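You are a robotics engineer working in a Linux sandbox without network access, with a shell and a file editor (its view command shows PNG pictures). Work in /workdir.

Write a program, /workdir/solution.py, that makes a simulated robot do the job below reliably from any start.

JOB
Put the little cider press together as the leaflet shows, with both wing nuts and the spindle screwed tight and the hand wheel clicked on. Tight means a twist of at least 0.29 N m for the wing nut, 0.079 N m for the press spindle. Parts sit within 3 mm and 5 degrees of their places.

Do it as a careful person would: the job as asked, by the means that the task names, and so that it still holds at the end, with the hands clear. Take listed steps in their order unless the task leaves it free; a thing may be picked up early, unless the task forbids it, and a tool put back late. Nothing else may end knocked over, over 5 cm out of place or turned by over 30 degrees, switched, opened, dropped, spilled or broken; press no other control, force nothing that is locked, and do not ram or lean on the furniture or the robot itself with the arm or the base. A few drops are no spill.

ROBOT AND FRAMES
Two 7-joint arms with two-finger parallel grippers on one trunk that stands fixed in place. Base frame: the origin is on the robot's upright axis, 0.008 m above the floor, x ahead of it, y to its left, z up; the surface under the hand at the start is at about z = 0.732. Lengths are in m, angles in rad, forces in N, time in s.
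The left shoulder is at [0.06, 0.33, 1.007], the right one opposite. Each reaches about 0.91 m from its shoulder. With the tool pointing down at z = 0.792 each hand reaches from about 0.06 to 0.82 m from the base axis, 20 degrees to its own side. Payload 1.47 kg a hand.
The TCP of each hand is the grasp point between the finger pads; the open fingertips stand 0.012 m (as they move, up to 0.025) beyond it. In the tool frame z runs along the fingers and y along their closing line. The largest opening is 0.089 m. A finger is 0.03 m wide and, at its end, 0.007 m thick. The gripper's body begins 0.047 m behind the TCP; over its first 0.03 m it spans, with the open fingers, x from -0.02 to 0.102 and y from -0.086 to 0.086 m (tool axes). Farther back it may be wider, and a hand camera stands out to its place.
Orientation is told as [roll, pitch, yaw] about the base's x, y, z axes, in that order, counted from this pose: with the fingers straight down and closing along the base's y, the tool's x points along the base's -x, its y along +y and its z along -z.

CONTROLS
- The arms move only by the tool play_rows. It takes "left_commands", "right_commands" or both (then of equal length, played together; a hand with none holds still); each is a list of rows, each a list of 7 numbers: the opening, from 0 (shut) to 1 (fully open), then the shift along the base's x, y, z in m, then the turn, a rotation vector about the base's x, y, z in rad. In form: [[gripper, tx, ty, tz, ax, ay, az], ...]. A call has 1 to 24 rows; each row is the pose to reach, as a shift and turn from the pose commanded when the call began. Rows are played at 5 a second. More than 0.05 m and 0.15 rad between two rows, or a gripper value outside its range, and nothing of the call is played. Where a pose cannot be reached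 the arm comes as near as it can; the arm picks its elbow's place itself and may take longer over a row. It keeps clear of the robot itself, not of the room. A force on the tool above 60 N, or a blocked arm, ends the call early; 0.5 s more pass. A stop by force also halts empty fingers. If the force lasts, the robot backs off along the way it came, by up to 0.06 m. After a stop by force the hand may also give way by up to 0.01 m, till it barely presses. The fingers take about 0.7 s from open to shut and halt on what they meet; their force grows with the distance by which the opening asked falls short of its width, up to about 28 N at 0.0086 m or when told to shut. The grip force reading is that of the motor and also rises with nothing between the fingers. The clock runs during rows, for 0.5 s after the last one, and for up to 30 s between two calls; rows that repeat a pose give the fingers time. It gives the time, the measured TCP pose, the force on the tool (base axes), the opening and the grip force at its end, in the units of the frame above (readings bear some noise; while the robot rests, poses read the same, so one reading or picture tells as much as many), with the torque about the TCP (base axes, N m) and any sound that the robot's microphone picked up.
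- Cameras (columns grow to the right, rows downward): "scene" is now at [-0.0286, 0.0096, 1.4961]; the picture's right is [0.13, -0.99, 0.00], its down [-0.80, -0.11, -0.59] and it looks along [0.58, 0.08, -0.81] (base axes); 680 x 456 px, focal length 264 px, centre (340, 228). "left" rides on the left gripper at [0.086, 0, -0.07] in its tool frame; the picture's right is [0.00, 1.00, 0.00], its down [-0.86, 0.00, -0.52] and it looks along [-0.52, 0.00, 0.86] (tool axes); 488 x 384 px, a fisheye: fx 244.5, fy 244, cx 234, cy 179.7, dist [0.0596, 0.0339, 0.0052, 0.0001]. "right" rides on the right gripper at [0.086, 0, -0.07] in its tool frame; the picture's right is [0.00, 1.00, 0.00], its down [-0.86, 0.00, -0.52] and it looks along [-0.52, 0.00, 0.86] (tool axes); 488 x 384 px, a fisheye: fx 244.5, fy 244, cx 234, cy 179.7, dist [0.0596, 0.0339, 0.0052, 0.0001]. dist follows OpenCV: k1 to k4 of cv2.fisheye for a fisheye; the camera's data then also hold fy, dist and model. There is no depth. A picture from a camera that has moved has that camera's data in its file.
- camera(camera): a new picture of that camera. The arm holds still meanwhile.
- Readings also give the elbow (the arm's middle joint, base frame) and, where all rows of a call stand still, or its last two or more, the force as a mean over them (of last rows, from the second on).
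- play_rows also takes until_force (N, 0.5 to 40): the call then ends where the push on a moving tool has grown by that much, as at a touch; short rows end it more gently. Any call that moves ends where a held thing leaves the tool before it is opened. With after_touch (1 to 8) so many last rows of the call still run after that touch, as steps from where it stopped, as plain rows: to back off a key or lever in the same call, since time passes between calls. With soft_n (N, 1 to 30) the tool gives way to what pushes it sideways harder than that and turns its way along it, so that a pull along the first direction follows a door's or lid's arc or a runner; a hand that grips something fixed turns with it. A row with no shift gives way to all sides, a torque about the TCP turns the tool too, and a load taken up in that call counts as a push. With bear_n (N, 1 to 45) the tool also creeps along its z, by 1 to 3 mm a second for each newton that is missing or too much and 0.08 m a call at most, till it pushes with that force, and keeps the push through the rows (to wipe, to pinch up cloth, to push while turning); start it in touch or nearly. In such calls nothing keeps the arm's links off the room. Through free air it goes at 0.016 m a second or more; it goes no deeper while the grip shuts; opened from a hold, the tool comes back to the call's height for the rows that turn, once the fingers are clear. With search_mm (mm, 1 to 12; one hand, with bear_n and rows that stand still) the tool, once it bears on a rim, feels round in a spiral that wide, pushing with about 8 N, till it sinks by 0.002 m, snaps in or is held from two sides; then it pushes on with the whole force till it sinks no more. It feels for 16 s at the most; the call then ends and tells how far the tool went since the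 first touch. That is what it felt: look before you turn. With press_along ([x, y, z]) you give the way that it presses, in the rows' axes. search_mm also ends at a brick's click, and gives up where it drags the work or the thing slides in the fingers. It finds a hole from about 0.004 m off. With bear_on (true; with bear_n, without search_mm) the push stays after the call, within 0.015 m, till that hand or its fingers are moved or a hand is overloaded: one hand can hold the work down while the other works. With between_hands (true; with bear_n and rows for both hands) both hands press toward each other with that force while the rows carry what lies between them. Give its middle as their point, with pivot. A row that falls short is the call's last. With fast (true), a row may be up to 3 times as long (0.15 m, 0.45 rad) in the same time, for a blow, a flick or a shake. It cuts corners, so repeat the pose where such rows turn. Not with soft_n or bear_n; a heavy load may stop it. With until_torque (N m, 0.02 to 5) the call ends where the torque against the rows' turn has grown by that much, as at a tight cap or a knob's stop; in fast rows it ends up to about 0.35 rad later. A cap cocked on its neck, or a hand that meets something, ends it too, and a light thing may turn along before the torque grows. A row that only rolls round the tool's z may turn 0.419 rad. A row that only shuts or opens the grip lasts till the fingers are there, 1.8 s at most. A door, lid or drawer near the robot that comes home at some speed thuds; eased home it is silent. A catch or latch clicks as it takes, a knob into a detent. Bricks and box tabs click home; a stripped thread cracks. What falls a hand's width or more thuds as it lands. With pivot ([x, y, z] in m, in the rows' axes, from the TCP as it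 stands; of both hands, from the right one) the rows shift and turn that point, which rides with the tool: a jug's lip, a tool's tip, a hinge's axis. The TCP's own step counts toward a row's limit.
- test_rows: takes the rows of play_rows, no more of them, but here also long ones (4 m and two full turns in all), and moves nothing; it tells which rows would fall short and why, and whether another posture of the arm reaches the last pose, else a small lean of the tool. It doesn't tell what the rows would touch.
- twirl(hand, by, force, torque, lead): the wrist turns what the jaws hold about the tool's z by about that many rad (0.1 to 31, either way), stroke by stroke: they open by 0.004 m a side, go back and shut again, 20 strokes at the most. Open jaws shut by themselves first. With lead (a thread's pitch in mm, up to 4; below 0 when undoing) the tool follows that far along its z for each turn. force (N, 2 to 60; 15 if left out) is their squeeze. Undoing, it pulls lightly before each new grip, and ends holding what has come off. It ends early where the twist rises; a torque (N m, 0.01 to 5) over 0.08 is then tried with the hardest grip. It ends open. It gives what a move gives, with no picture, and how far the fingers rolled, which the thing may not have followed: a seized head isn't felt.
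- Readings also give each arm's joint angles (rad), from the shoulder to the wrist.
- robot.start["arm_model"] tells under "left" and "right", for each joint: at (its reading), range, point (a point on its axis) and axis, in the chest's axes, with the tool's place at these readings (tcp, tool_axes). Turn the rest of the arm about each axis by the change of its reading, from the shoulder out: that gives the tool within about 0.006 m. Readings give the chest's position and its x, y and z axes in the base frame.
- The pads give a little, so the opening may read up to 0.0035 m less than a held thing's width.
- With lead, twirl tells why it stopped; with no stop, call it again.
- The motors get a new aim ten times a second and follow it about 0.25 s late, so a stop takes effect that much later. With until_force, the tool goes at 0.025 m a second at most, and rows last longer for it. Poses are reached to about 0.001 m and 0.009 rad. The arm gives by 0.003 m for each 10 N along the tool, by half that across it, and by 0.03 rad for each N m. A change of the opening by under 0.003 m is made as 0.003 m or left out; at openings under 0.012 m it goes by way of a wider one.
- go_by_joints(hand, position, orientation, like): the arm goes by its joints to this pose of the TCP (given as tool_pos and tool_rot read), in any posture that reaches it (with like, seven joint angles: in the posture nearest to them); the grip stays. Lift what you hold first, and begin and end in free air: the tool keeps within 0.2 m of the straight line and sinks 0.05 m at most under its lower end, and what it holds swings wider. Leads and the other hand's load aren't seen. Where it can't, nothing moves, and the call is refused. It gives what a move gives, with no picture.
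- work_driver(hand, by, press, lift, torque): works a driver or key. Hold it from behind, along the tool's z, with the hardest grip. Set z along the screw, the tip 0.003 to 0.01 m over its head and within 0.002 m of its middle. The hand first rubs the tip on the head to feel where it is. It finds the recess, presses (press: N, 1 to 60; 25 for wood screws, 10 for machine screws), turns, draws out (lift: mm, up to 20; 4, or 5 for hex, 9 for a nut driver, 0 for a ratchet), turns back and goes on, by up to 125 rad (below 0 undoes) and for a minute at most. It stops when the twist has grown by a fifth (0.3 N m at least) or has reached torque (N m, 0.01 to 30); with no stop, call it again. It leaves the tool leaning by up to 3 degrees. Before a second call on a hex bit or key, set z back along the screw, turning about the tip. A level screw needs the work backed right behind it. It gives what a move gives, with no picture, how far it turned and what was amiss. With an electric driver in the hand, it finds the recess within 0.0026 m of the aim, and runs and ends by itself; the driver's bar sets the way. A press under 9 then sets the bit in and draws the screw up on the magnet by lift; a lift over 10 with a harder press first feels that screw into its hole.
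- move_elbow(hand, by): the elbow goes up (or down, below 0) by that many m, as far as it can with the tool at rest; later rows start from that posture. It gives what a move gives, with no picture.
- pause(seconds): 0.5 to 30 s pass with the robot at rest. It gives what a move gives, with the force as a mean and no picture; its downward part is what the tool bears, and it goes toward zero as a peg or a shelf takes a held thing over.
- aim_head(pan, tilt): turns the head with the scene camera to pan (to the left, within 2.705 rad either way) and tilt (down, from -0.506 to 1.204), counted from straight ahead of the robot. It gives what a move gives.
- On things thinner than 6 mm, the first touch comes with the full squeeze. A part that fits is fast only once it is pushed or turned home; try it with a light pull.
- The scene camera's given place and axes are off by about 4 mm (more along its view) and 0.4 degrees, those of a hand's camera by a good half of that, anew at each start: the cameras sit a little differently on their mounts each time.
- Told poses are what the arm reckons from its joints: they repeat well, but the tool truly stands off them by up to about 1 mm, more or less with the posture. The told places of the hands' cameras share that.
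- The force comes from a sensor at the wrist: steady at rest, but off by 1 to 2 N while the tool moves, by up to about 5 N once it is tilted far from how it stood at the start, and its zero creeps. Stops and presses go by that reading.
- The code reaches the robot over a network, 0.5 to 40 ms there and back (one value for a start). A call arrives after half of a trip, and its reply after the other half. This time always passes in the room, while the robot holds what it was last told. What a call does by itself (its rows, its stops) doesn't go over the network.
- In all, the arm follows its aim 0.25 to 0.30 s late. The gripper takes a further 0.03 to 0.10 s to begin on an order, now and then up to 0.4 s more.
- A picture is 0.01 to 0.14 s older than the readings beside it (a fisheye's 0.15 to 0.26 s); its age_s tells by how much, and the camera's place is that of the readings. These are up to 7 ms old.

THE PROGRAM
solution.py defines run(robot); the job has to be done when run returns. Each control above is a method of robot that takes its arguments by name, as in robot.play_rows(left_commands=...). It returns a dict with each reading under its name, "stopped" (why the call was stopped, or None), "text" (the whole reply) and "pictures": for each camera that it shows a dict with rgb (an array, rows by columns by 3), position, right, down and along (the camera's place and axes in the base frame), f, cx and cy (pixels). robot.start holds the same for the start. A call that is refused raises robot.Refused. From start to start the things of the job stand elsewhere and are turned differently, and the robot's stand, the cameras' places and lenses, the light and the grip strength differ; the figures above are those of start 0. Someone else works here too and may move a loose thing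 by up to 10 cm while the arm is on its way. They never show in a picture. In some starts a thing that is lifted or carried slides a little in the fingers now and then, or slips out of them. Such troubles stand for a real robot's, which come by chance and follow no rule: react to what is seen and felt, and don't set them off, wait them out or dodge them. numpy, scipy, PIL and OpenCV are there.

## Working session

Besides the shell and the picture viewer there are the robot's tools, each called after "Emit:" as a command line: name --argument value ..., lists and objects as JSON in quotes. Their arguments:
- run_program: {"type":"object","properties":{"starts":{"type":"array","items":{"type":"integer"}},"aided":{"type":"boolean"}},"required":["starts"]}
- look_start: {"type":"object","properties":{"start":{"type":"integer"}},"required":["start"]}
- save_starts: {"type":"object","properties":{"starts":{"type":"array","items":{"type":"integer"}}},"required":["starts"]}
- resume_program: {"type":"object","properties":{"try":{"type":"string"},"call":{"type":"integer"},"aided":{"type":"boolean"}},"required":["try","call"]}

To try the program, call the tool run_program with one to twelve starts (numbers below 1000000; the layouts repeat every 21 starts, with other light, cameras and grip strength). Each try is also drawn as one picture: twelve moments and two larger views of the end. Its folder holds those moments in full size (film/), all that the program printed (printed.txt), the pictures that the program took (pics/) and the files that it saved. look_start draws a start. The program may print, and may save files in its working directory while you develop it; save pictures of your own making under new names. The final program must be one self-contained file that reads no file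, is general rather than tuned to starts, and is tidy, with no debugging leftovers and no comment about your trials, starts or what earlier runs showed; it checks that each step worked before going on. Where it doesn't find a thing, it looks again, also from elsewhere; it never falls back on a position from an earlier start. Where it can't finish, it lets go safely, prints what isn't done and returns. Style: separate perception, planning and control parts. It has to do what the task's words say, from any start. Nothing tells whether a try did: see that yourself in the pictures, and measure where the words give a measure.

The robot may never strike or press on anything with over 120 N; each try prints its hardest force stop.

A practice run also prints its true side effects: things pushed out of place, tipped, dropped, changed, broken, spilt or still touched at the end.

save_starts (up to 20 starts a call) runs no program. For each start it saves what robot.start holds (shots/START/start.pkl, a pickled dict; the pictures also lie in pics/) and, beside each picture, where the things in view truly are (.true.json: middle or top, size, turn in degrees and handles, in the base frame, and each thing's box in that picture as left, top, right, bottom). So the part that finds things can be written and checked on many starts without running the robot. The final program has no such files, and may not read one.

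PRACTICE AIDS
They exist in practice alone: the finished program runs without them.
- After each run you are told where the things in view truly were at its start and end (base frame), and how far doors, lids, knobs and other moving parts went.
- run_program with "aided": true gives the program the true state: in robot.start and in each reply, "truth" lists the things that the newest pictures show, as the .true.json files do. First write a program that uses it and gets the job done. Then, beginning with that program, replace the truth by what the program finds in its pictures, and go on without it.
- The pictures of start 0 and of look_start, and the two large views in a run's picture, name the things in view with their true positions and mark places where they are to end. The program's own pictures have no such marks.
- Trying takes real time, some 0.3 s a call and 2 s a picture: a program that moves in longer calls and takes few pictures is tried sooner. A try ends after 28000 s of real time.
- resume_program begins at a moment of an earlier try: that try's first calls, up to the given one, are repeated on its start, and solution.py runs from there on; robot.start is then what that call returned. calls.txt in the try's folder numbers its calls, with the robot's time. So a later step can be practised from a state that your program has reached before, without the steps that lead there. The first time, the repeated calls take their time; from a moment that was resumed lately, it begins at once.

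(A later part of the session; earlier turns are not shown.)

```bash
cd /workdir && cat src/52_hunt.py src/78_lookout.py src/80_job.py
```

```text
MURK = 24


def colour_of(view, shape, frame):
    """The logarithm of the colour in which the picture shows a thing."""
    points = carry(frame, shape.core)
    shown = view.shows(points)
    pixels = view.project(points[shown] if shown.any() else points)
    return np.median(np.log(np.abs(view.sample(view.rgb, pixels[None])[0]) + MURK), axis=0)


@functools.lru_cache(maxsize=None)
def aspects(shape, count=26):
    """Directions all round a shape, and for each a few edge points seen from there, with a step along their edges."""
    directions = Rotation.random(300, random_state=0).apply(Z)
    samples = []
    for eye in shape.middle + 0.28 * directions:
        points = shape.seen_from(eye)
        shown = np.nonzero(~shape.hides(points, eye))[0]
        rarity = np.cumsum(np.sum(np.abs(shape.tangents[shown] @ shape.tangents[shown].T) > 0.9, axis=1) ** -0.5)
        shown = shown[np.searchsorted(rarity, (np.arange(count) + 0.5) / count * rarity[-1])]
        samples.append(np.vstack([points[shown], points[shown] + MM * shape.tangents[shown]]) - shape.middle)
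    return directions, np.array(samples)


class Clues:
    """What a picture shows of a missing part: its colour and edges, where no known thing accounts for them."""

    BINS = 12

    def __init__(self, view, colour, known, fellows):
        self.view = view
        image = np.log(cv2.GaussianBlur(view.rgb, (0, 0), 0.8) + MURK)
        self.likeness = np.exp(-120 * (image - colour).var(2) - 1.4 * (image - colour).mean(2) ** 2)
        share = np.ones_like(self.likeness)
        for hull in fellows.hulls:
            cv2.fillConvexPoly(share, cv2.convexHull(np.round(view.project(hull)).astype(np.int32)), 0.3)
        self.likeness *= cv2.erode(share, np.ones((3, 3)))
        slope = np.sum((cv2.Sobel(image, -1, 1, 0) + 1j * cv2.Sobel(image, -1, 0, 1)) ** 2, axis=2)
        strength = np.abs(slope) / (np.abs(slope) + 8 * np.median(np.abs(slope)) + 0.02)
        turned = np.angle(-slope) - (np.arange(self.BINS) * 2 * PI / self.BINS)[:, None, None]
        edges = strength * np.maximum(np.cos(turned), 0) ** 4
        points = known.seen_from(view.eye)
        shown = ~known.hides(points, view.eye) & view.shows(points)
        explained = np.zeros(edges.shape, bool)
        explained[self._index(view.project(points[shown]), view.project((points + MM * known.tangents)[shown]))] = True
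        edges[ndimage.maximum_filter(explained, (3, 7, 7), mode=("wrap", "nearest", "nearest"))] = 0
        widened = {reach: ndimage.maximum_filter(edges, (1, reach, reach)) for reach in (3, 5, 9)}
        self.edges = {reach: ndimage.gaussian_filter(widened[reach], (0, reach / 4, reach / 4)) for reach in widened}

    def _index(self, pixels, ahead=None):
        """The rows and columns of the pixels, after the bins of the directions in which their edges run."""
        height, width = self.likeness.shape
        cells = np.clip(np.round(pixels), 0, (width - 1, height - 1)).astype(int)
        if ahead is None:
            return cells[..., 1], cells[..., 0]
        way = ahead - pixels
        bins = np.round(np.arctan2(way[..., 1], way[..., 0]) * self.BINS / PI).astype(int) % self.BINS
        return bins, cells[..., 1], cells[..., 0]

    def colour_scores(self, places):
        return self.likeness[self._index(self.view.project(places))].mean(1) * self.view.shows(places.mean(1), True)

    def edge_scores(self, shape, axes, middles, reach):
        directions, samples = aspects(shape)
        nearest = np.argmax(((self.view.eye - middles)[:, None] @ axes)[:, 0] @ directions.T, axis=1)
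        pixels = self.view.project(samples[nearest] @ axes.transpose(0, 2, 1) + middles[:, None])
        return self.edges[reach][self._index(*np.split(pixels, 2, axis=1))].mean(1)


class Hunt:
    """The search for a part that may lie in any way: many poses are drawn, and the likeliest are improved."""

    def __init__(self, views, thing, known, fellows, relief):
        self.kind, self.shape, self.relief = thing.kind, thing.shape, relief
        self.clues = [Clues(view, thing.colour, known, fellows) for view in views]
        self.dice = np.random.default_rng(0)
        self.rim = self.dice.choice(self.shape.skin, 40, replace=False) - self.shape.middle

    def scores(self, axes, middles, reach):
        """From 0 to 1, how well the pictures bear out each pose, allowing edges to be off by about reach pixels."""
        places = (self.shape.core - self.shape.middle) @ axes.transpose(0, 2, 1) + middles[:, None]
        scores = np.array([clues.colour_scores(places) for clues in self.clues])
        scores *= np.mean(places[..., 2] > self.relief.floors(places) - 4 * MM, axis=1) ** 2
        likely = scores.mean(0) > 0.1
        scores = np.sqrt(scores) * likely
        axes, middles = axes[likely], middles[likely]
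        scores[:, likely] *= [clues.edge_scores(self.shape, axes, middles, reach) for clues in self.clues]
        scores[:, likely] *= np.clip(1.4 - 50 * self.hover(axes, middles), 0.3, 1)
        return scores.mean(0)

    def hover(self, axes, middles):
        """How far each pose is over whatever could bear it."""
        places = self.rim @ axes.transpose(0, 2, 1) + middles[:, None]
        return (places[..., 2] - self.relief.heights(places)).min(1)

    def draw(self, low, high, count):
        """Poses between two corners that rest on something; half of them are level, and none is upside down."""
        dice, faces = self.dice, np.array([self.kind.rest, *self.kind.faces])[:, :3, :3]
        yaws = Rotation.from_rotvec(dice.uniform(-PI, PI, (count // 2, 1)) * Z).as_matrix()
        level = yaws @ dice.choice(faces, count // 2)
        axes = np.concatenate([level, Rotation.random(count // 2, random_state=dice).as_matrix()])
        axes[axes[:, 2, 2] < -0.55] *= (1, -1, -1)
        middles = np.hstack([dice.uniform(low, high, (count, 2)), np.zeros((count, 1))])
        feet = dice.choice(self.shape.core - self.shape.middle, count)
        floors = self.relief.heights(middles + (axes @ feet[..., None])[..., 0])
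        middles[:, 2] = floors - (axes[:, 2] @ (np.vstack(self.shape.hulls) - self.shape.middle).T).min(1)
        return axes, middles

    def improve(self, axes, middles, reach, step):
        """For each pose the best of it and some others close by."""
        radius = np.linalg.norm(self.shape.core - self.shape.middle, axis=1).max()
        changes = self.dice.normal(0, step, (len(axes), 30, 6)) * (self.dice.random((len(axes), 30, 6)) < 0.4)
        changes[:, 0] = 0
        changes[:, 20:] *= 4
        middles = middles[:, None] + changes[..., :3] @ axes.transpose(0, 2, 1)
        swings = Rotation.from_rotvec(changes[..., 3:].reshape(-1, 3) / radius).as_matrix()
        axes = axes[:, None] @ swings.reshape(-1, 30, 3, 3)
        scores = self.scores(axes.reshape(-1, 3, 3), middles.reshape(-1, 3), reach).reshape(-1, 30)
        best = np.arange(len(axes)), scores.argmax(1)
        return axes[best], middles[best], scores[best]

    @staticmethod
    def leaders(middles, scores, count, crowd):
        """The numbers of the best poses, with no more than a crowd of them from any one patch of the table."""
        order = np.argsort(-scores)[:20000]
        patches, ranks = np.floor(middles[order, :2] / 0.06) @ (1, 1000), np.zeros(len(order))
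        for patch in np.unique(patches):
            ranks[patches == patch] = np.arange(np.sum(patches == patch))
        return order[ranks < crowd][:count]

    def run(self, centre, radius):
        """The likeliest poses around a point on the table, each with its score; the best comes first."""
        lots = [self.draw(centre[:2] - radius, centre[:2] + radius, 20000) for _ in range(math.ceil(60 * radius))]
        scores = np.concatenate([self.scores(*lot, 9) for lot in lots])
        axes, middles = (np.concatenate(column) for column in zip(*lots))
        for rounds, count, reach, step in ((2, 600, 9, 3), (3, 300, 9, 3), (4, 150, 5, 2), (5, 80, 3, 1)):
            for _ in range(rounds):
                best = self.leaders(middles, scores, count, count // 3)
                axes, middles, scores = self.improve(axes[best], middles[best], reach, step * MM)
        return [(pose(middles[best], axes[best]) @ pose(-self.shape.middle), scores[best])
                for best in self.leaders(middles, scores, 3, 1)]

AREA = (0.18, -0.62), (1.0, 0.8)
TABLE_FRONT = 0.235
SURVEY = {"right": [(0.45, -0.36, 0.0), (0.68, -0.33, 0.0), (0.64, -0.1, 0.3), (0.42, -0.08, 0.3)],
          "left": [(0.45, 0.5, 0.0), (0.66, 0.36, 0.0), (0.45, 0.25, 0.0)]}


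def other_side(side):
    return "left" if side == "right" else "right"


class Crew:
    """Both hands, one of them at work at a time, and the ways in which they look for things."""

    def __init__(self, robot):
        self.layout, readings = Layout(), dict(robot.start)
        self.hands = {side: Hand(robot, side, readings, self.layout) for side in ("left", "right")}
        self.working = self.hands["right"]

    def hand(self, side):
        """The hand of that side, with the other one out of its way."""
        self.hands[other_side(side)].park()
        self.working = self.hands[side]
        return self.working

    def sides_for(self, position):
        return ("left", "right") if position[1] > 0 else ("right", "left")

    def look_at(self, target, distance, count):
        return self.hand(self.sides_for(target)[0]).look_at(target, distance, count)

    def overview(self):
        """Looks the whole table over; at first this also shows roughly how the cameras sit."""
        views = []
        for side, stations in SURVEY.items():
            hand, own = self.hand(side), []
            for goal in filter(hand.can_reach, (tool_pose((x, y, 1.02), PI + yaw, 0.54) for x, y, yaw in stations)):
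                hand.travel(goal, FULL_OPENING)
                own.append(hand.look())
            correction = calibrate(own)[0] if own and self.layout.pan is None else SAME
            hand.correction = hand.correction @ correction
            views += [view.with_camera(view.frame @ correction) for view in own]
        return Overview(views, *AREA, 2 * MM)

    def survey(self):
        """Finds everything on the table for the first time."""
        layout, overview = self.layout, self.overview()
        fit = find_pan(overview)
        if fit.support < 0.4:
            raise Trouble("the pan is not to be seen")
        layout.pan, layout.table = fit.frame, fit.frame[2, 3]
        layout.things = [Thing(KINDS["leaflet"], find_leaflet(overview, layout.pan))]
        for name in ("rack", "board", "hoop", "ram", "plate", "beam", "wheel", "spindle", "nut", "nut"):
            frame = search(overview, KINDS[name], layout.table, layout.vacancy())[0].frame
            layout.things.append(Thing(KINDS[name], frame, RACK if name == "rack" else None))
            if name == "rack":
                layout.things += [Thing(KINDS["stave"], frame @ pocket) for pocket in POCKETS]
        for thing in layout.things[1:]:
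            thing.colour = colour_of(best_views(overview.views, thing.middle)[0], thing.shape, thing.frame)

    def take_stock(self):
        """Looks the table over again and follows whatever has moved."""
        layout, overview = self.layout, self.overview()
        layout.pan = find_press(overview, layout.press(), layout.pan).frame
        for thing in layout.things:
            if thing.name in PARTS + ("board",) and not thing.lost:
                views = best_views(overview.views, thing.position)
                shape = thing.shape.amid(thing.frame, layout.around(thing))
                if fit_resting(views, thing.kind, thing.frame, shape=shape).support < 0.28:
                    thing.frame = search(overview, thing.kind, layout.table, layout.vacancy([thing]))[0].frame
                    thing.doubtful = True

    def examine(self, thing, point):
        """Looks from close by whether a missing part lies at the point in any way; returns the best fit there."""
        views = self.look_at(point, thing.kind.distance, 3)
        frame, score = self.layout.hunt(views, thing, point, 0.03)[0]
        fit = self.layout.fit_loose(views, thing, frame)
        fit.score = min(score, 1.3 * fit.support) - 0.06 * sum(norm(point - find) < 0.03 for find in thing.finds)
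        return fit

    def search_for(self, thing):
        """Searches around a part's last place and then all over the table, the longer the less choosy."""
        examined, best = [], Fit(thing.frame, 0.0, 0)
        for number, centre in enumerate(search_points(self.layout, thing.middle)):
            with contextlib.suppress(Shortfall):
                for frame, score in self.layout.hunt(self.look_at(centre, 0.28, 3), thing, centre, 0.18):
                    middle = carry(frame, thing.shape.middle)
                    fresh = middle[0] > TABLE_FRONT and all(norm(middle - other) > 0.04 for other in examined)
                    if fresh and score > max(0.2, 0.7 * best.score):
                        examined.append(middle)
                        best = max(best, self.examine(thing, middle), key=lambda fit: fit.score)
                    if best.score > 0.48 - 0.016 * number:
                        thing.finds.append(carry(best.frame, thing.shape.middle))
                        return best.frame
        thing.finds.clear()
        raise Loss(f"the {thing.name} is not to be found")

    def locate(self, thing):
        """Makes sure of where a part is."""
        if thing.doubtful and not thing.lost:
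            fit = self.layout.fit_loose(self.look_at(thing.middle, thing.kind.distance, 2), thing, thing.frame)
            if fit.support >= 0.3:
                thing.seen_at(fit.frame)
        if thing.doubtful or thing.lost:
            thing.lost = True
            thing.seen_at(self.search_for(thing))

    def gauge(self):
        """Finds exactly how both cameras sit and where the bare pan stands."""
        layout = self.layout
        for side in ("right", "left"):
            hand = self.hand(side)
            views = hand.look_at(layout.pan[:3, 3] + Z * RING_TOP, 0.25, 4, 3)
            rough = fit_pose(views, PAN, layout.pan, [8 * MM, 8 * MM, MM, 0, 0, 0.06], (14, 10, 6, 4, 3)).frame
            correction = calibrate(views, rough)[0]
            views = [view.with_camera(view.frame @ correction) for view in views]
            fit = fit_pose(views, PAN, rough, [2 * MM, 2 * MM, 2 * MM, 0, 0, 0.02], (4, 3, 2, 1.5))
            if fit.support < 0.45:
                raise Surprise("the pan is not where it should be")
            hand.correction = hand.correction @ correction
            layout.pan, layout.table = fit.frame, fit.frame[2, 3]


# ======================================================================================
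# The job
# ======================================================================================

class Job(Crew):
    """The steps of the leaflet."""

    def __init__(self, robot):
        super().__init__(robot)
        self.unconfirmed = None
        self.drags = 0

    def draw_pan_near(self):
        """Draws the pan to where both arms reach all of it, clearing its track first."""
        layout = self.layout
        place, track, blockers = plan_pan_place(layout, [hand.kinematics.shoulder for hand in self.hands.values()])
        for thing in blockers:
            self.lay_aside(thing, [track])
        plans = {side: plan_drag(layout, hand.kinematics, place) for side, hand in self.hands.items()}
        side = max(plans, key=lambda side: plans[side][0])
        if norm(place - layout.pan) > 0 and plans[side][0] > IMPOSSIBLE and self.drags < 3:
            self.drags += 1
            self.hand(side).drag_pan(*plans[side][1:], place)
        self.gauge()

    def plan(self, thing, options, places_for, depth):
        """A hand and its plan to bring the thing with one of the grasps to one of the places for its shoulder."""
        for side in self.sides_for(thing.position):
            kinematics = self.hands[side].kinematics
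            plan = plan_transfer(self.layout, kinematics, thing, options, places_for(kinematics.shoulder), depth)
            if plan:
                return self.hand(side), plan
        return None, None

    def relocate(self, thing, keep_clear):
        """Lays the thing onto a free place, the right way up if it can; tells whether a hand could take it."""
        self.locate(thing)
        for options, rest in ways_to_move(thing):
            places_for = functools.partial(spare_places, self.layout, thing, rest, keep_clear)
            hand, plan = self.plan(thing, options, places_for, 0.01)
            if plan:
                hand.pick(thing, plan.grasp)
                hand.set_down(plan.place)
                return True
        return False

    def lay_aside(self, thing, keep_clear=()):
        """Lays the thing onto a free place; neighbours that keep the fingers from it go first."""
        if not self.relocate(thing, keep_clear) and not any(
                self.relocate(other, keep_clear) and self.relocate(thing, keep_clear)
                for other in neighbours(self.layout, thing)):
            thing.lost = True
            raise Surprise(f"the {thing.name} cannot be taken")

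    def turn_over(self, thing):
        """Passes a part from one hand to the other, which lays it down with its other side up."""
        giver, place = self.fetch(thing, meeting_places, 0)
        giver.travel(place @ inverse(thing.frame))
        giver.check_hold()
        taker = self.hands[other_side(giver.side)]
        taker.take_over(giver)
        self.put_back(self.hand(taker.side))

    def part_for(self, seat):
        """The part that is meant for the seat: the handiest of its kind when the seat's turn comes."""
        layout, shoulders = self.layout, [hand.kinematics.shoulder for hand in self.hands.values()]
        options = [part for part in layout.mounted if part.seat is seat] or layout.named(seat.name)
        thing = min(options, key=lambda thing: (layout.is_hemmed_in(thing), thing.seat is not seat,
                                                min(norm(thing.position - shoulder) for shoulder in shoulders)))
        thing.seat = seat
        return thing

    def fetch(self, thing, places_for, depth):
        """Takes the part; returns the hand and the one of its places to which it can bring the part."""
        for _ in range(4):
            self.locate(thing)
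            hand, plan = self.plan(thing, grasps(thing), places_for, depth)
            if plan:
                hand.pick(thing, plan.grasp)
                return hand, plan.place
            self.lay_aside(thing)
        raise Trouble(f"the {thing.name} cannot be brought to its place")

    def mount(self, seat):
        """Sets a part into its seat and sees that it sits there."""
        layout, thing = self.layout, self.part_for(seat)
        if thing in layout.mounted:
            return
        if thing is not self.unconfirmed:
            if thing.inverted:
                self.turn_over(thing)
            self.mend_basket(thing)
            hand, place = self.fetch(thing, lambda _: [layout.pan @ place for place in seat.places], seat.depth)
            for listener in self.hands.values():
                listener.sounds = ""
            hand.insert(seat, inverse(layout.pan) @ place)
            self.unconfirmed = hand.release()
        self.confirm(thing)

    def try_beam(self):
        """Tries a beam that has fallen with the spindle, which sinks right through its thread if it is inverted."""
        layout, beam, spindle = self.layout, self.part_for(BEAM_SEAT), self.part_for(SPINDLE_SEAT)
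        sunk = raised(layout.pan, BEAM_TOP)
        if beam in layout.mounted and norm(spindle.position - sunk[:3, 3]) < 5 * MM:
            beam.inverted = True
            spindle.seen_at(sunk)
            self.lay_aside(spindle)
        if beam.inverted:
            layout.note_loose(beam)
        if beam.fallen:
            self.mount(BEAM_SEAT)
            self.mount(SPINDLE_SEAT)

    def confirm(self, thing):
        """Looks whether the part that was just let go sits in its seat, and how the staves stand."""
        layout, seat = self.layout, thing.seat
        views = self.working.look_at(thing.middle, 0.2, 2)
        layout.follow_pan(views, (thing.shape, thing.frame))
        self.unconfirmed = None
        home = flat((layout.pan @ seat.frame)[:3, 3], heading(thing.frame[:3, 0]))
        fit = layout.fit_in_seat(views, thing, home, thing.frame)
        if not is_seated(fit, home, seat):
            thing.frame, thing.lost = fit.frame, fit.support < 0.3
            layout.follow_basket(views)
            raise Trouble(f"the {thing.name} does not sit in its place")
        layout.note_mounted(thing, fit.frame)
        if thing.name in BASKET:
            layout.follow_basket(views)

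    def right_staves(self):
        """Stands up the staves that lean in their slots, as far as the fingers get at them."""
        layout = self.layout
        for _ in range(3):
            plans = [(side, plan_righting(layout, hand.kinematics, stave), stave)
                     for side, hand in self.hands.items() for stave in layout.leaning_staves()]
            righted = []
            for side, grasp, stave in plans:
                if grasp and stave not in righted:
                    self.hand(side).enclose(grasp)
                    stave.frame = stave.seat.frame
                    righted.append(stave)
            if not righted:
                return
            self.inspect_basket(self.working.look_at(carry(layout.pan, righted[-1].middle), 0.22, 3))

    def inspect_basket(self, views):
        self.layout.follow_pan(views, plain=BASKET)
        self.layout.follow_basket(views)

    def mend_basket(self, thing):
        """Stands up the staves that a loose part has pushed over, as it fell or as it was set down askew."""
        layout = self.layout
        if thing.fallen and any(part.name == "stave" for part in layout.mounted):
            self.locate(thing)
            self.inspect_basket(self.look_at((layout.pan @ HOOP_SEAT.frame)[:3, 3], 0.24, 3))
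        on_top = norm(thing.middle[:2] - layout.pan[:2, 3]) < 0.08
        if layout.leaning_staves() and on_top:
            self.lay_aside(thing)
        if thing.fallen or on_top:
            self.right_staves()

    def screw_tight(self, seat):
        """Screws the part in the seat down onto the beam."""
        layout, part = self.layout, self.part_for(seat)
        thread, foot = THREADS[part.name], shift(*seat.frame[:2, 3], BEAM_TOP)

        def turning(hand):
            return plan_turning(hand.kinematics, layout.pan @ foot @ turn(Z, heading(part.frame[:3, 0])), thread)

        def look_around():
            layout.follow_screw(self.working.look_at((layout.pan @ foot)[:3, 3], 0.18, 2), part, foot)

        if part is not self.unconfirmed:
            hand = max(self.hands.values(), key=lambda hand: turning(hand)[1] + 0.15 * (hand is self.working))
            self.hand(hand.side).travel(raised(turning(hand)[0], HOVER + 0.005), thread.opening)
            try:
                layout.follow_screw([hand.look()], part, foot)
            except Surprise:
                look_around()
            tool = turning(hand)[0]
            hand.travel(raised(tool, HOVER), thread.opening)
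            hand.screw_tight(part, tool)
            self.unconfirmed = part
        look_around()
        self.unconfirmed = None
        if part.position[2] > BEAM_TOP + 2.5 * MM:
            raise Trouble(f"the {part.name} is tight but not down on the beam")
        part.frame = foot @ turn(Z, heading(part.frame[:3, 0]))

    def click_wheel_on(self):
        """Presses the wheel home, unless it has clicked as it was set on."""
        layout, wheel = self.layout, self.part_for(WHEEL_SEAT)
        if not any(hand.has_clicked() for hand in self.hands.values()):
            hand = self.hand("right")
            hand.press_on(carry(layout.pan @ wheel.frame, Z * WHEEL_HUB), (15, 25, 35, 45, 45, 45))
            if not hand.has_clicked():
                raise Trouble("the wheel does not click on")

    def steps(self):
        yield "looking the table over", self.survey
        yield "drawing the pan near", self.draw_pan_near
        for seat in SEATS:
            yield f"mounting the {seat.name}", functools.partial(self.mount, seat)
            if seat.name in BASKET:
                yield "standing the staves upright", self.right_staves
            if seat is BEAM_SEAT:
                yield "trying the beam", self.try_beam
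            if seat.name in THREADS:
                yield f"screwing the {seat.name} tight", functools.partial(self.screw_tight, seat)
        yield "clicking the wheel on", self.click_wheel_on

    def put_back(self, hand):
        """Lays the hand's load onto a free place or, if it gets to none, back where it was taken."""
        load, layout = hand.load, self.layout
        places = spare_places(layout, load, load.kind.rest, (), hand.kinematics.shoulder) + [hand.taken_from]
        tools = [place @ inverse(load.frame) for place in places]
        scores = rate_places(layout.relief(), hand.kinematics, tools, [hand.grasp.release] * len(tools), 0.01)
        for best in ranked(scores[:-1]):
            if hand.can_reach(raised(tools[best], 0.02)):
                return hand.set_down(places[best])
        return hand.set_down(places[-1])

    def recover(self, trouble):
        """Empties the hands and, after a surprise, looks again at everything."""
        for hand in self.hands.values():
            if lowest(hand.pose, hand.points()) < self.layout.table + 0.25:
                hand.rise(HOVER)
            if hand.load is not None:
                self.put_back(hand)
        if isinstance(trouble, Surprise) and self.layout.things:
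            self.take_stock()

    def persist(self, step, patience=15):
        """Does a step, trying again after a trouble; tells whether it is done."""
        trouble = None
        while patience > 0:
            try:
                if trouble is not None:
                    self.recover(trouble)
                step()
                return True
            except Trouble as new_trouble:
                print(f"Trouble: {new_trouble}.")
                trouble, patience = new_trouble, patience - new_trouble.cost
        return False

    def withdraw(self):
        self.recover(None)
        for hand in self.hands.values():
            hand.park()


def run(robot):
    job = Job(robot)
    steps = list(job.steps())
    while steps and job.persist(steps[0][1]):
        steps.pop(0)
    if not job.persist(job.withdraw):
        print("The hands could not be withdrawn.")
    if steps:
        print("Not done: " + "; ".join(dict.fromkeys(label for label, _ in steps)) + ".")
    else:
        print("The cider press is put together.")
```

```bash
cd /workdir && cat tmp/t74.py; echo ------; cat tmp/t76.py; echo ------; cat tmp/pv.py; echo -----; cat dev/resume.py; echo ----; cat dev/dbg.py; echo ----; cat dev/ed.py; echo ---; cat src/60_kinematics.py
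```

```text
import sys; sys.path.insert(0,'/workdir/tmp'); sys.path.insert(0,'/workdir/dev')
from lib import *
run='/workdir/runs/054_start194/pics/'
def pv(n,corr=SAME,op=0.0888):
    d=json.load(open(run+n+'.json')); d['rgb']=cv2.imread(run+n+'.png')[...,::-1].copy()
    v=View(d,corr,View(d).frame@inverse(NOM),op); v.d=d; return v
base=pickle.load(open('/workdir/shots/5/start.pkl','rb')); K={s:Kinematics(base,s) for s in('left','right')}
L=Layout(); L.table=.734; L.pan=flat((0.5505,0.0395,L.table),np.radians(-82))
for s in SEATS[:-2]:
    t=Thing(KINDS[s.name],s.frame); t.seat=s; L.mounted.append(t)
start=rigid(pv('690_right').tool); k=K['right']; roll=k.roll_at(start); print('roll',roll,k.postures([start]))
foot=shift(-POST_OFFSET,0,BEAM_TOP); R=L.relief()
for h in np.radians(np.arange(-20,21,4)):
    out=[]
    for s in K:
        tool,sc=plan_turning(K[s],L.pan@foot@turn(Z,h),THREADS['nut']); out+=[s,round(sc,2),np.degrees(tilt_and_yaw(tool)[1]).round(),K[s].postures([tool])[0][0,6].round(2)]
    g=raised(tool,HOVER+.005)
    try: plan_route(k,R,start,roll,g,load_points(.07)); ok='ok'
    except Shortfall: ok='FAIL'
    print(np.degrees(h).round(),*out,k.postures([g])[1],ok)
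------
from pv import *
P=Pics('054_start201',flat((0.4675,0.062,.736),np.radians(-85))); print(P.support,P.pan[:3,3])
L=Layout(); L.pan=P.pan; L.table=P.pan[2,3]
nut=Thing(KINDS['nut'],flat((.5,-.3,L.table),0)); L.things=[nut]
im=P(696).d['rgb']; nut.colour=np.log(np.median(im[195:207,228:244].reshape(-1,3),0)+MURK); print(np.exp(nut.colour)-MURK)
if __name__=='__main__':
  for ns in ((706,708,711),(713,715,718),(730,732,737)):
    vs=[P(n) for n in ns]
    F=L.hunt(vs,nut,np.array([.35,-.3,L.table]),.18)
    for f,s in F: print(ns,'%.2f'%s,carry(f,NUT.middle)*1000,f[:3,2],f[:3,0])
  f=F[0][0]
  cv2.imwrite('/workdir/tmp/a.png',row([draw(P(n),NUT,f,300,pad=14) for n in (706,708,711,730,732)]+[cv2.resize(im[160:240,190:290,::-1],None,fx=3,fy=3)]))
------
import sys; sys.path.insert(0,'/workdir/tmp'); sys.path.insert(0,'/workdir/dev')
from lib import *
class Pics:
    """views from a clean run's pics folder, with the calibration redone"""
    def __init__(s,run,pan):
        s.run=f'/workdir/runs/{run}/pics/'; s.c={}
        for side in ('left','right'):
            names=sorted([os.path.basename(f)[:-4] for f in glob.glob(s.run+f'*_{side}.png')],key=lambda n:int(n.split('_')[0]))[1:]
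            k=3 if side=='left' else 4; s.c[side]=SAME
            s.c[side]=calibrate([s(n) for n in names[:k]])[0]
            vs=[s(n) for n in names[k:k+4]]
            rough=fit_pose(vs,PAN,pan,[8*MM,8*MM,MM,0,0,.06],(14,10,6,4,3)).frame
            s.c[side]=s.c[side]@calibrate(vs,rough)[0]
            f=fit_pose([s(n) for n in names[k:k+4]],PAN,rough,[2*MM]*3+[0,0,.02],(4,3,2,1.5)); s.pan=f.frame; s.support=f.support
    def __call__(s,n,op=.0888):
        if isinstance(n,int): n=os.path.basename(glob.glob(s.run+'%03d_*.png'%n)[0])[:-4]
        d=json.load(open(s.run+n+'.json')); d['rgb']=cv2.imread(s.run+n+'.png')[...,::-1].copy()
        v=View(d,s.c[n.split('_')[1]],View(d).frame@inverse(NOM),op); v.d=d; return v
def row(ims):
    h=max(i.shape[0] for i in ims); return np.hstack([cv2.copyMakeBorder(i,0,h-i.shape[0],0,2,0) for i in ims])
-----
def restore(robot, path):
    s = _pk.load(open('/workdir/' + path, 'rb')); st = int(path.split('start')[1].split('/')[0]) % 21
    base = _pk.load(open('/workdir/shots/%d/start.pkl' % min(st, 19), 'rb'))
    robot.start = {**base, **s.get('start', {})}; job = Job(robot); L = job.layout
    L.table, L.pan = s['layout'][:2]
    def mk(n, f, *flags):
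        t = Thing(KINDS[n], f, RACK if n == 'rack' else None)
        if flags: t.doubtful, t.lost = flags
        return t
    L.mounted = [mk(*t) for t in s['layout'][2]]; L.things = [mk(*t) for t in s['layout'][3]]
    for p in L.mounted: p.seat = min((s for s in SEATS if s.name == p.name), key=lambda s: norm(s.frame[:3, 3] - p.position))
    for side, h in job.hands.items(): h.correction, h.asked = s['hands'][side]
    job.hands['left'].call('pause', seconds=.5)
    return job
def go_on(robot, path, stop=None):
    job = restore(robot, path); steps = list(job.steps()); label = _pk.load(open('/workdir/' + path, 'rb'))['label']
    n = len(job.layout.mounted); i = 0
    while n: n -= steps[i][0].startswith('mounting'); i += 1
    while steps[i][0] != label: i += 1
    for l, s in steps[i:]:
        if stop and stop in l: break
        if not job.persist(s): print('Not done', l); break
    job.persist(job.withdraw); _final(robot)
----
import pickle as _pk, time as _time, sys as _sys
np.set_printoptions(precision=1, suppress=True, linewidth=200)
_call, _look = Arm.call, Arm.look
_count = [0]; _t0 = _time.time(); _state = {}
def _dbg_call(self, control, **a):
    try: r = _call(self, control, **a)
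    finally: _count[0] += 1
    notes = [l for l in r["text"].split("\n") if (l.split(":")[0] not in r or l.startswith(("stopped", "heard"))) and "joints allow" not in l and l != "taken" and "as much as was asked" not in l and not l.startswith("truth")]
    for l in notes:
        if "push on the tool grew" not in l and "force grew" not in l and "torque grew" not in l and "it sank and bears" not in l: print(f"   #{_count[0]} {self.side[0]} !", l[:330])
    if control != "camera": _pk.dump((_count[0], self.side, control, a, self.pose, self.joints, self.force, self.torque, self.opening, r["stopped"], [l for l in r["text"].split("\n") if l.split(":")[0] not in r]), open("calls.pk", "ab"))
    if "search_mm" in a: print("   #%d search z %.1f" % (_count[0], self.pose[2, 3] * 1000))
    if r.get("truth"): _state["truth"] = r["truth"]
    return r
def _dbg_look(self):
    v = _look(self); v.tag = f"v{_count[0]:04d}{self.side[0]}"
    _pk.dump(dict(frame=v.frame, tool=v.tool, opening=v.opening, picture=v.picture, correction=self.correction, truth=_state.get("truth")), open(v.tag + ".pkl", "wb"))
    return v
_init = View.__init__
def _dbg_init(self, picture, *a, **k):
    _init(self, picture, *a, **k); self.picture = picture
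View.__init__ = _dbg_init
Arm.call, Arm.look = _dbg_call, _dbg_look
def say(a, tag=""):
    print(f"#{_count[0]}", tag, "p", a.pose[:3, 3] * 1000, "F", a.force, "T", (a.torque*100).round(), "w %.1f" % (a.opening * 1000), "gf", a._reading("grip_force"))
def show(tag, f):
    fr = getattr(f, "frame", f)
    print(tag, fr[:3, 3] * 1000, "x", (fr[:3, 0] * 1000).round(), "z", (fr[:3, 2] * 1000).round(), "" if fr is f else "sup %.2f n %d" % (f.support, f.count))
_depth = [0]
def _trace_fit(name, guess_at):
    inner = globals()[name]
    def outer(*a, **k):
        _depth[0] += 1
        try: f = inner(*a, **k)
        finally: _depth[0] -= 1
        if not _depth[0]:
            vs = a[0] if isinstance(a[0], list) else [a[0]] if isinstance(a[0], View) else []
            g = f[0] if isinstance(f, list) and f else f
            if isinstance(g, Fit):
                d = difference(a[guess_at], g.frame) if guess_at is not None else None
                print("  ", name, a[1].name if len(a) > 1 and isinstance(a[1], Kind) else "", *[getattr(v, "tag", "?") for v in vs], "sup %.2f n %d" % (g.support, g.count), "at", g.frame[:3, 3] * 1000,
                      *(["d", d[:3] * 1000, np.degrees(d[3:])] if d is not None else ["scores", [round(x.score, 2) for x in f]] if isinstance(f, list) else []))
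                _pk.dump((name, [getattr(v, "tag", "?") for v in vs], a[1].name if len(a) > 1 and isinstance(a[1], Kind) else None, a[guess_at] if guess_at is not None else None, g.frame, g.support), open("fits.pk", "ab"))
        return f
    globals()[name] = outer
for _n, _g in (("fit_pose", 2), ("fit_resting", 2), ("fit_closely", 2), ("fit_held", 2), ("fit_swung", 2), ("fit_press", 2), ("fit_seated", 2), ("fit_screw", 2), ("find_press", 2), ("search", None), ("find_pan", None)):
    _trace_fit(_n, _g)
def _trace(cls, name, after):
    inner = getattr(cls, name)
    def outer(self, *a, **k):
        r = inner(self, *a, **k); after(self, a, k, r); return r
    setattr(cls, name, outer)
_trace(Hand, "lower", lambda h, a, k, r: print("   #%d lower %.0fN left %.1f dxy" % (_count[0], a[1], r * 1000), (h.pose[:2, 3] - a[0][:2, 3]) * 1000, "F", h.force))
_trace(Arm, "grip", lambda h, a, k, r: (a[0] == 0 or .039 < a[0] < .0425) and not _state.get("screwing") and print("   #%d shut %.1f F" % (_count[0], r * 1000), h.force, "tilt %.0f" % np.degrees(angle_between(h.pose[:3, 2], -Z))))
_screw, _twist = Hand.screw_tight, Arm.twist
def _dbg_screw(self, *a):
    _state["screwing"] = log = []
    log.append("")
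    try: return _screw(self, *a)
    finally: print("   twists", *log, "tilt %.1f" % np.degrees(angle_between(self.pose[:3, 2], -Z))); _state["screwing"] = None
def _dbg_twist(self, angle, *a, **k):
    r = _twist(self, angle, *a, **k); _state.get("screwing", []).append(("S" if angle > .1 else "") + "%.0f" % (self.torque[2] * 100)); return r
Hand.screw_tight, Arm.twist = _dbg_screw, _dbg_twist
_fs = Layout.follow_basket
def _dbg_fs(self, views):
    _depth[0] += 1
    try: _fs(self, views)
    finally: _depth[0] -= 1
    print("   leans", *["%d:%.0f" % (SLOTS.index(p.seat.frame) if False else round((np.degrees(heading(p.seat.frame[:3, 3])) - 15) / 30) % 12, np.degrees(difference(np.eye(4), inverse(p.seat.frame) @ p.frame)[4]) if False else np.degrees(p.frame[:3, 2] @ p.seat.frame[:3, 0])) for p in self.mounted if p.name == "stave"], *[p.position[:2] * 1000 for p in self.mounted if p.name == "hoop"], "| true", _true_leans())
Layout.follow_basket = _dbg_fs
def _true_parts():
    T = _state.get("truth") or []; t = [t for t in T if t["name"] == "press pan"]
    if not t: return []
    t = t[0]; a = np.radians(t["yaw"]); P = flat(np.array([*t["centre"][:2], t["foot_top_z"][0]]) + 0.0115 * bearing(a + PI / 2), a)
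    return [(t["name"].split()[-1], carry(inverse(P), t["centre"]) * 1000, t.get("tilt")) for t in T if t["name"] != "press pan"]
def _true_leans():
    return [(round((np.degrees(heading(c)) - 15) / 30) % 12, round(norm(c[:2]), 1), tilt) for n, c, tilt in _true_parts() if n == "stave" and norm(c[:2]) < 125 and tilt >= 2]
_trace(Hand, "enclose", lambda h, a, k, r: print("   #%d enclosed" % _count[0]))
_trace(Arm, "raise_elbow", lambda h, a, k, r: print("   #%d elbow %s %.2f" % (_count[0], h.side[0], h.joints[2])))
_trace(Arm, "ease_off", lambda h, a, k, r: norm((h.force - a[0])[:2]) > 1 and print("   #%d eased" % _count[0], h.force - a[0]))
_hunt = Layout.hunt
def _dbg_hunt(self, views, thing, centre, radius):
    F = _hunt(self, views, thing, centre, radius); tags = [getattr(v, "tag", "?") for v in views]
    _pk.dump((tags, (centre[:2] - radius, centre[:2] + radius), thing.name, thing.colour, [self.table, self.pan, [(t.name, t.frame) for t in self.mounted], [(t.name, t.frame) for t in self.things if t is not thing and not t.lost]]), open("finds.pk", "ab"))
    _pk.dump(("hunt", tags, thing.name, None, *F[0]), open("fits.pk", "ab"))
    print("   hunt", thing.name, tags[0], *["%.2f %s t%.0f" % (s, (carry(f, thing.shape.middle) * 1000).round(), np.degrees(angle_between(f[:3, 2], Z))) for f, s in F[:1 if radius < .1 else 3]])
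    return F
Layout.hunt = _dbg_hunt
_trace(Hand, "set_down", lambda h, a, k, r: print("   #%d set down at" % _count[0], a[0][:3, 3] * 1000))
_calibrate = calibrate
def calibrate(*a):
    c, s = _calibrate(*a); print("   calibrate", difference(np.eye(4), c) * 1000, "%.2f" % s); return c, s
if "Job" in globals():
    _steps = Job.steps
    def _dbg_steps(self):
        for label, step in _steps(self):
            if any(w in label for w in globals().get("SKIP", ())): continue
            def wrapped(label=label, step=step):
                if "upright" in label: return step()
                h = self.hands["left"]; print("== #%d %s t=%.0f real=%.0f" % (_count[0], label, h.readings.get("time", 0), _time.time() - _t0), flush=True)
                _pk.dump(dict(layout=[self.layout.table, self.layout.pan, [(t.name, t.frame) for t in self.layout.mounted], [(t.name, t.frame, t.doubtful, t.lost) for t in self.layout.things]],
                              hands={s: (h.correction, h.asked) for s, h in self.hands.items()}, readings={k: v for k, v in h.readings.items() if k != "pictures"}, label=label, start={k: h.robot.start[k] for k in ("arm_model", "chest position", "chest axes")}), open("state%04d.pk" % _count[0], "wb"))
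                return step()
            yield label, wrapped
    Job.steps = _dbg_steps
    _run = run
    def run(robot):
        _run(robot); _final(robot)
def _final(robot):
    if _state.get("truth"):
        _state["truth"] = robot.camera(camera="scene")["truth"]
        print("FINAL", _true_leans(), sum(n == "stave" and abs(norm(c[:2]) - 66) < 3 for n, c, _ in _true_parts()), *[f"{n} {c} {t}" for n, c, t in _true_parts() if n != "stave"])
    print("." * 2250)
----
def _p(f): return f if '.' in f else '/workdir/src/%s.py' % f
def sub(f,a,b,n=1):
    f=_p(f); s=open(f).read(); assert s.count(a)>=1,(f,a); open(f,'w').write(s.replace(a,b) if n==0 else s.replace(a,b,n))
def cut(f,start,end,new=''):
    f=_p(f); s=open(f).read(); a=s.index(start); b=s.index(end,a+1) if end else len(s); open(f,'w').write(s[:a]+new+s[b:])
---
# ======================================================================================
# Planning
# ======================================================================================

class Kinematics:
    """Foresees the joint angles of one arm, taking its elbow to stay above the line from shoulder to wrist."""

    def __init__(self, start, side):
        model = start["arm_model"][side]
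        chest = pose(start["chest position"], np.array(start["chest axes"]).T)
        self.reference = np.array(model["at"])
        self.limits = np.array(model["range"])
        self.points = carry(chest, model["point"])
        self.axes = unit(np.array(model["axis"]) @ chest[:3, :3].T)
        self.tool = rigid(chest @ pose(model["tcp"], np.array(model["tool_axes"]).T))
        self.shoulder = self.points[0]
        self.roll_sense = np.sign(self.axes[6] @ self.tool[:3, 2])
        self.dead_ends = []
        self.twists = np.zeros((7, 4, 4))
        self.twists[:, :3, :3] = np.cross(np.eye(3), self.axes[:, None])
        self.twists[:, :3, 3] = np.cross(self.points, self.axes)

    def _forward(self, angles):
        """Tool poses and joint axes (points and directions) for a list of postures."""
        turned, twists = (angles - self.reference).T[..., None, None], self.twists[:, None]
        links = SAME + np.sin(turned) * twists + (1 - np.cos(turned)) * (twists @ twists)
        frames = np.array(list(itertools.accumulate(links, np.matmul)))
        points = np.einsum("jnab,jb->nja", frames[..., :3, :3], self.points) + frames[..., :3, 3].transpose(1, 0, 2)
        return frames[-1] @ self.tool, points, np.einsum("jnab,jb->nja", frames[..., :3, :3], self.axes)

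    def postures(self, goals):
        """Joint angles for a list of tool poses, and the ease of each.

        That is by about how many rad the arm stays clear of a joint's limit, a stretch and the other arm's column.
        """
        goals = np.asarray(goals)
        wrists = goals[:, :3, 3] - 0.24 * goals[:, :3, 2] - self.shoulder
        angles = np.tile([0.0, 0.1, 0.0, 1.7, 0.0, 1.2, 0.0], (len(goals), 1))
        angles[:, 0] = np.arctan2(wrists[:, 1], wrists[:, 0]) * np.sign(self.axes[0, 2])
        frames, _, axes = self._forward(angles)
        angles[:, 6] = np.arctan2(np.sum(np.cross(frames[:, :3, 0], goals[:, :3, 0]) * axes[:, 6], 1),
                                  np.sum(frames[:, :3, 0] * goals[:, :3, 0], 1))
        joints = [0, 1, 3, 4, 5, 6]
        for _ in range(16):
            frames, points, axes = self._forward(angles)
            turns = Rotation.from_matrix(goals[:, :3, :3] @ frames[:, :3, :3].transpose(0, 2, 1)).as_rotvec()
            errors = np.hstack([goals[:, :3, 3] - frames[:, :3, 3], 0.3 * turns])
            if np.abs(errors).max() < 1e-4:
                break
            effects = np.concatenate([np.cross(axes, frames[:, None, :3, 3] - points), 0.3 * axes], 2)[:, joints]
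            step = np.linalg.solve(effects @ effects.transpose(0, 2, 1) + 1e-4 * np.eye(6),
                                   effects @ errors[..., None])[..., 0]
            angles[:, joints] += step * np.minimum(1, 0.5 / np.maximum(np.abs(step).max(1, keepdims=True), 1e-9))
            angles[:, 3] = np.maximum(angles[:, 3], 0.45)
        angles[:, 6] = wrap(angles[:, 6])
        apart = np.linalg.norm(points[:, 4:, :2] - self.shoulder[:2] * (1, -1), axis=2).min(1)
        ease = np.min([(angles - self.limits[:, 0]).min(1) - 0.15, (self.limits[:, 1] - angles).min(1) - 0.15,
                       angles[:, 3] - 0.58, angles[:, 5] - 0.22, 2.1 - np.abs(angles[:, 4]),
                       10 * (apart - 0.172)], axis=0)
        return angles, np.where(np.abs(errors).max(1) < 1e-3, ease, -1.0)

    def ease(self, goals):
        """The ease at each tool pose; there is none close to where the arm has fallen short before."""
        if not len(goals):
            return np.zeros(0)
        ease = self.postures(goals)[1]
        for dead_end in self.dead_ends:
            ease[np.abs((goals - dead_end) / (0.2, 0.2, 0.2, 0.03)).max((1, 2)) < 1] = -1.0
        return ease

    def roll_at(self, goal):
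        return self.postures([goal])[0][0, 6]

    def follows(self, path, roll):
        """Tells whether the arm, its last joint now at roll, can run through the poses within its limits."""
        angles, ease = self.postures(path)
        rolls = np.unwrap(angles[:, 6])
        rolls += 2 * PI * round((roll - rolls[0]) / (2 * PI))
        easy = ease > np.clip(ease[0] - 0.02, -0.14, 0)
        begins = np.argmax(easy)
        return bool(begins < 10 and easy[begins:].all() and abs(rolls[-1]) < PI
                    and np.abs(np.diff(angles[begins:, :6], axis=0)).max(initial=0) < 0.8)

    def within_reach(self, path):
        """The poses, each drawn level toward or away from the shoulder as far as the arm needs it."""
        path = np.array(path)
        wrists = (path[:, :3, 3] - 0.24 * path[:, :3, 2] - self.shoulder) * (1, 1, 0)
        inward = unit(wrists) * np.sign(0.45 - np.linalg.norm(wrists, axis=1, keepdims=True))
        hard = np.arange(len(path))
        for step in (0.005, 0.01, 0.015, 0.02, 0.03, 0.04, 0.06):
            hard = hard[self.ease(path[hard]) <= 0]
            path[hard, :3, 3] += inward[hard] * step
        return list(path)
```

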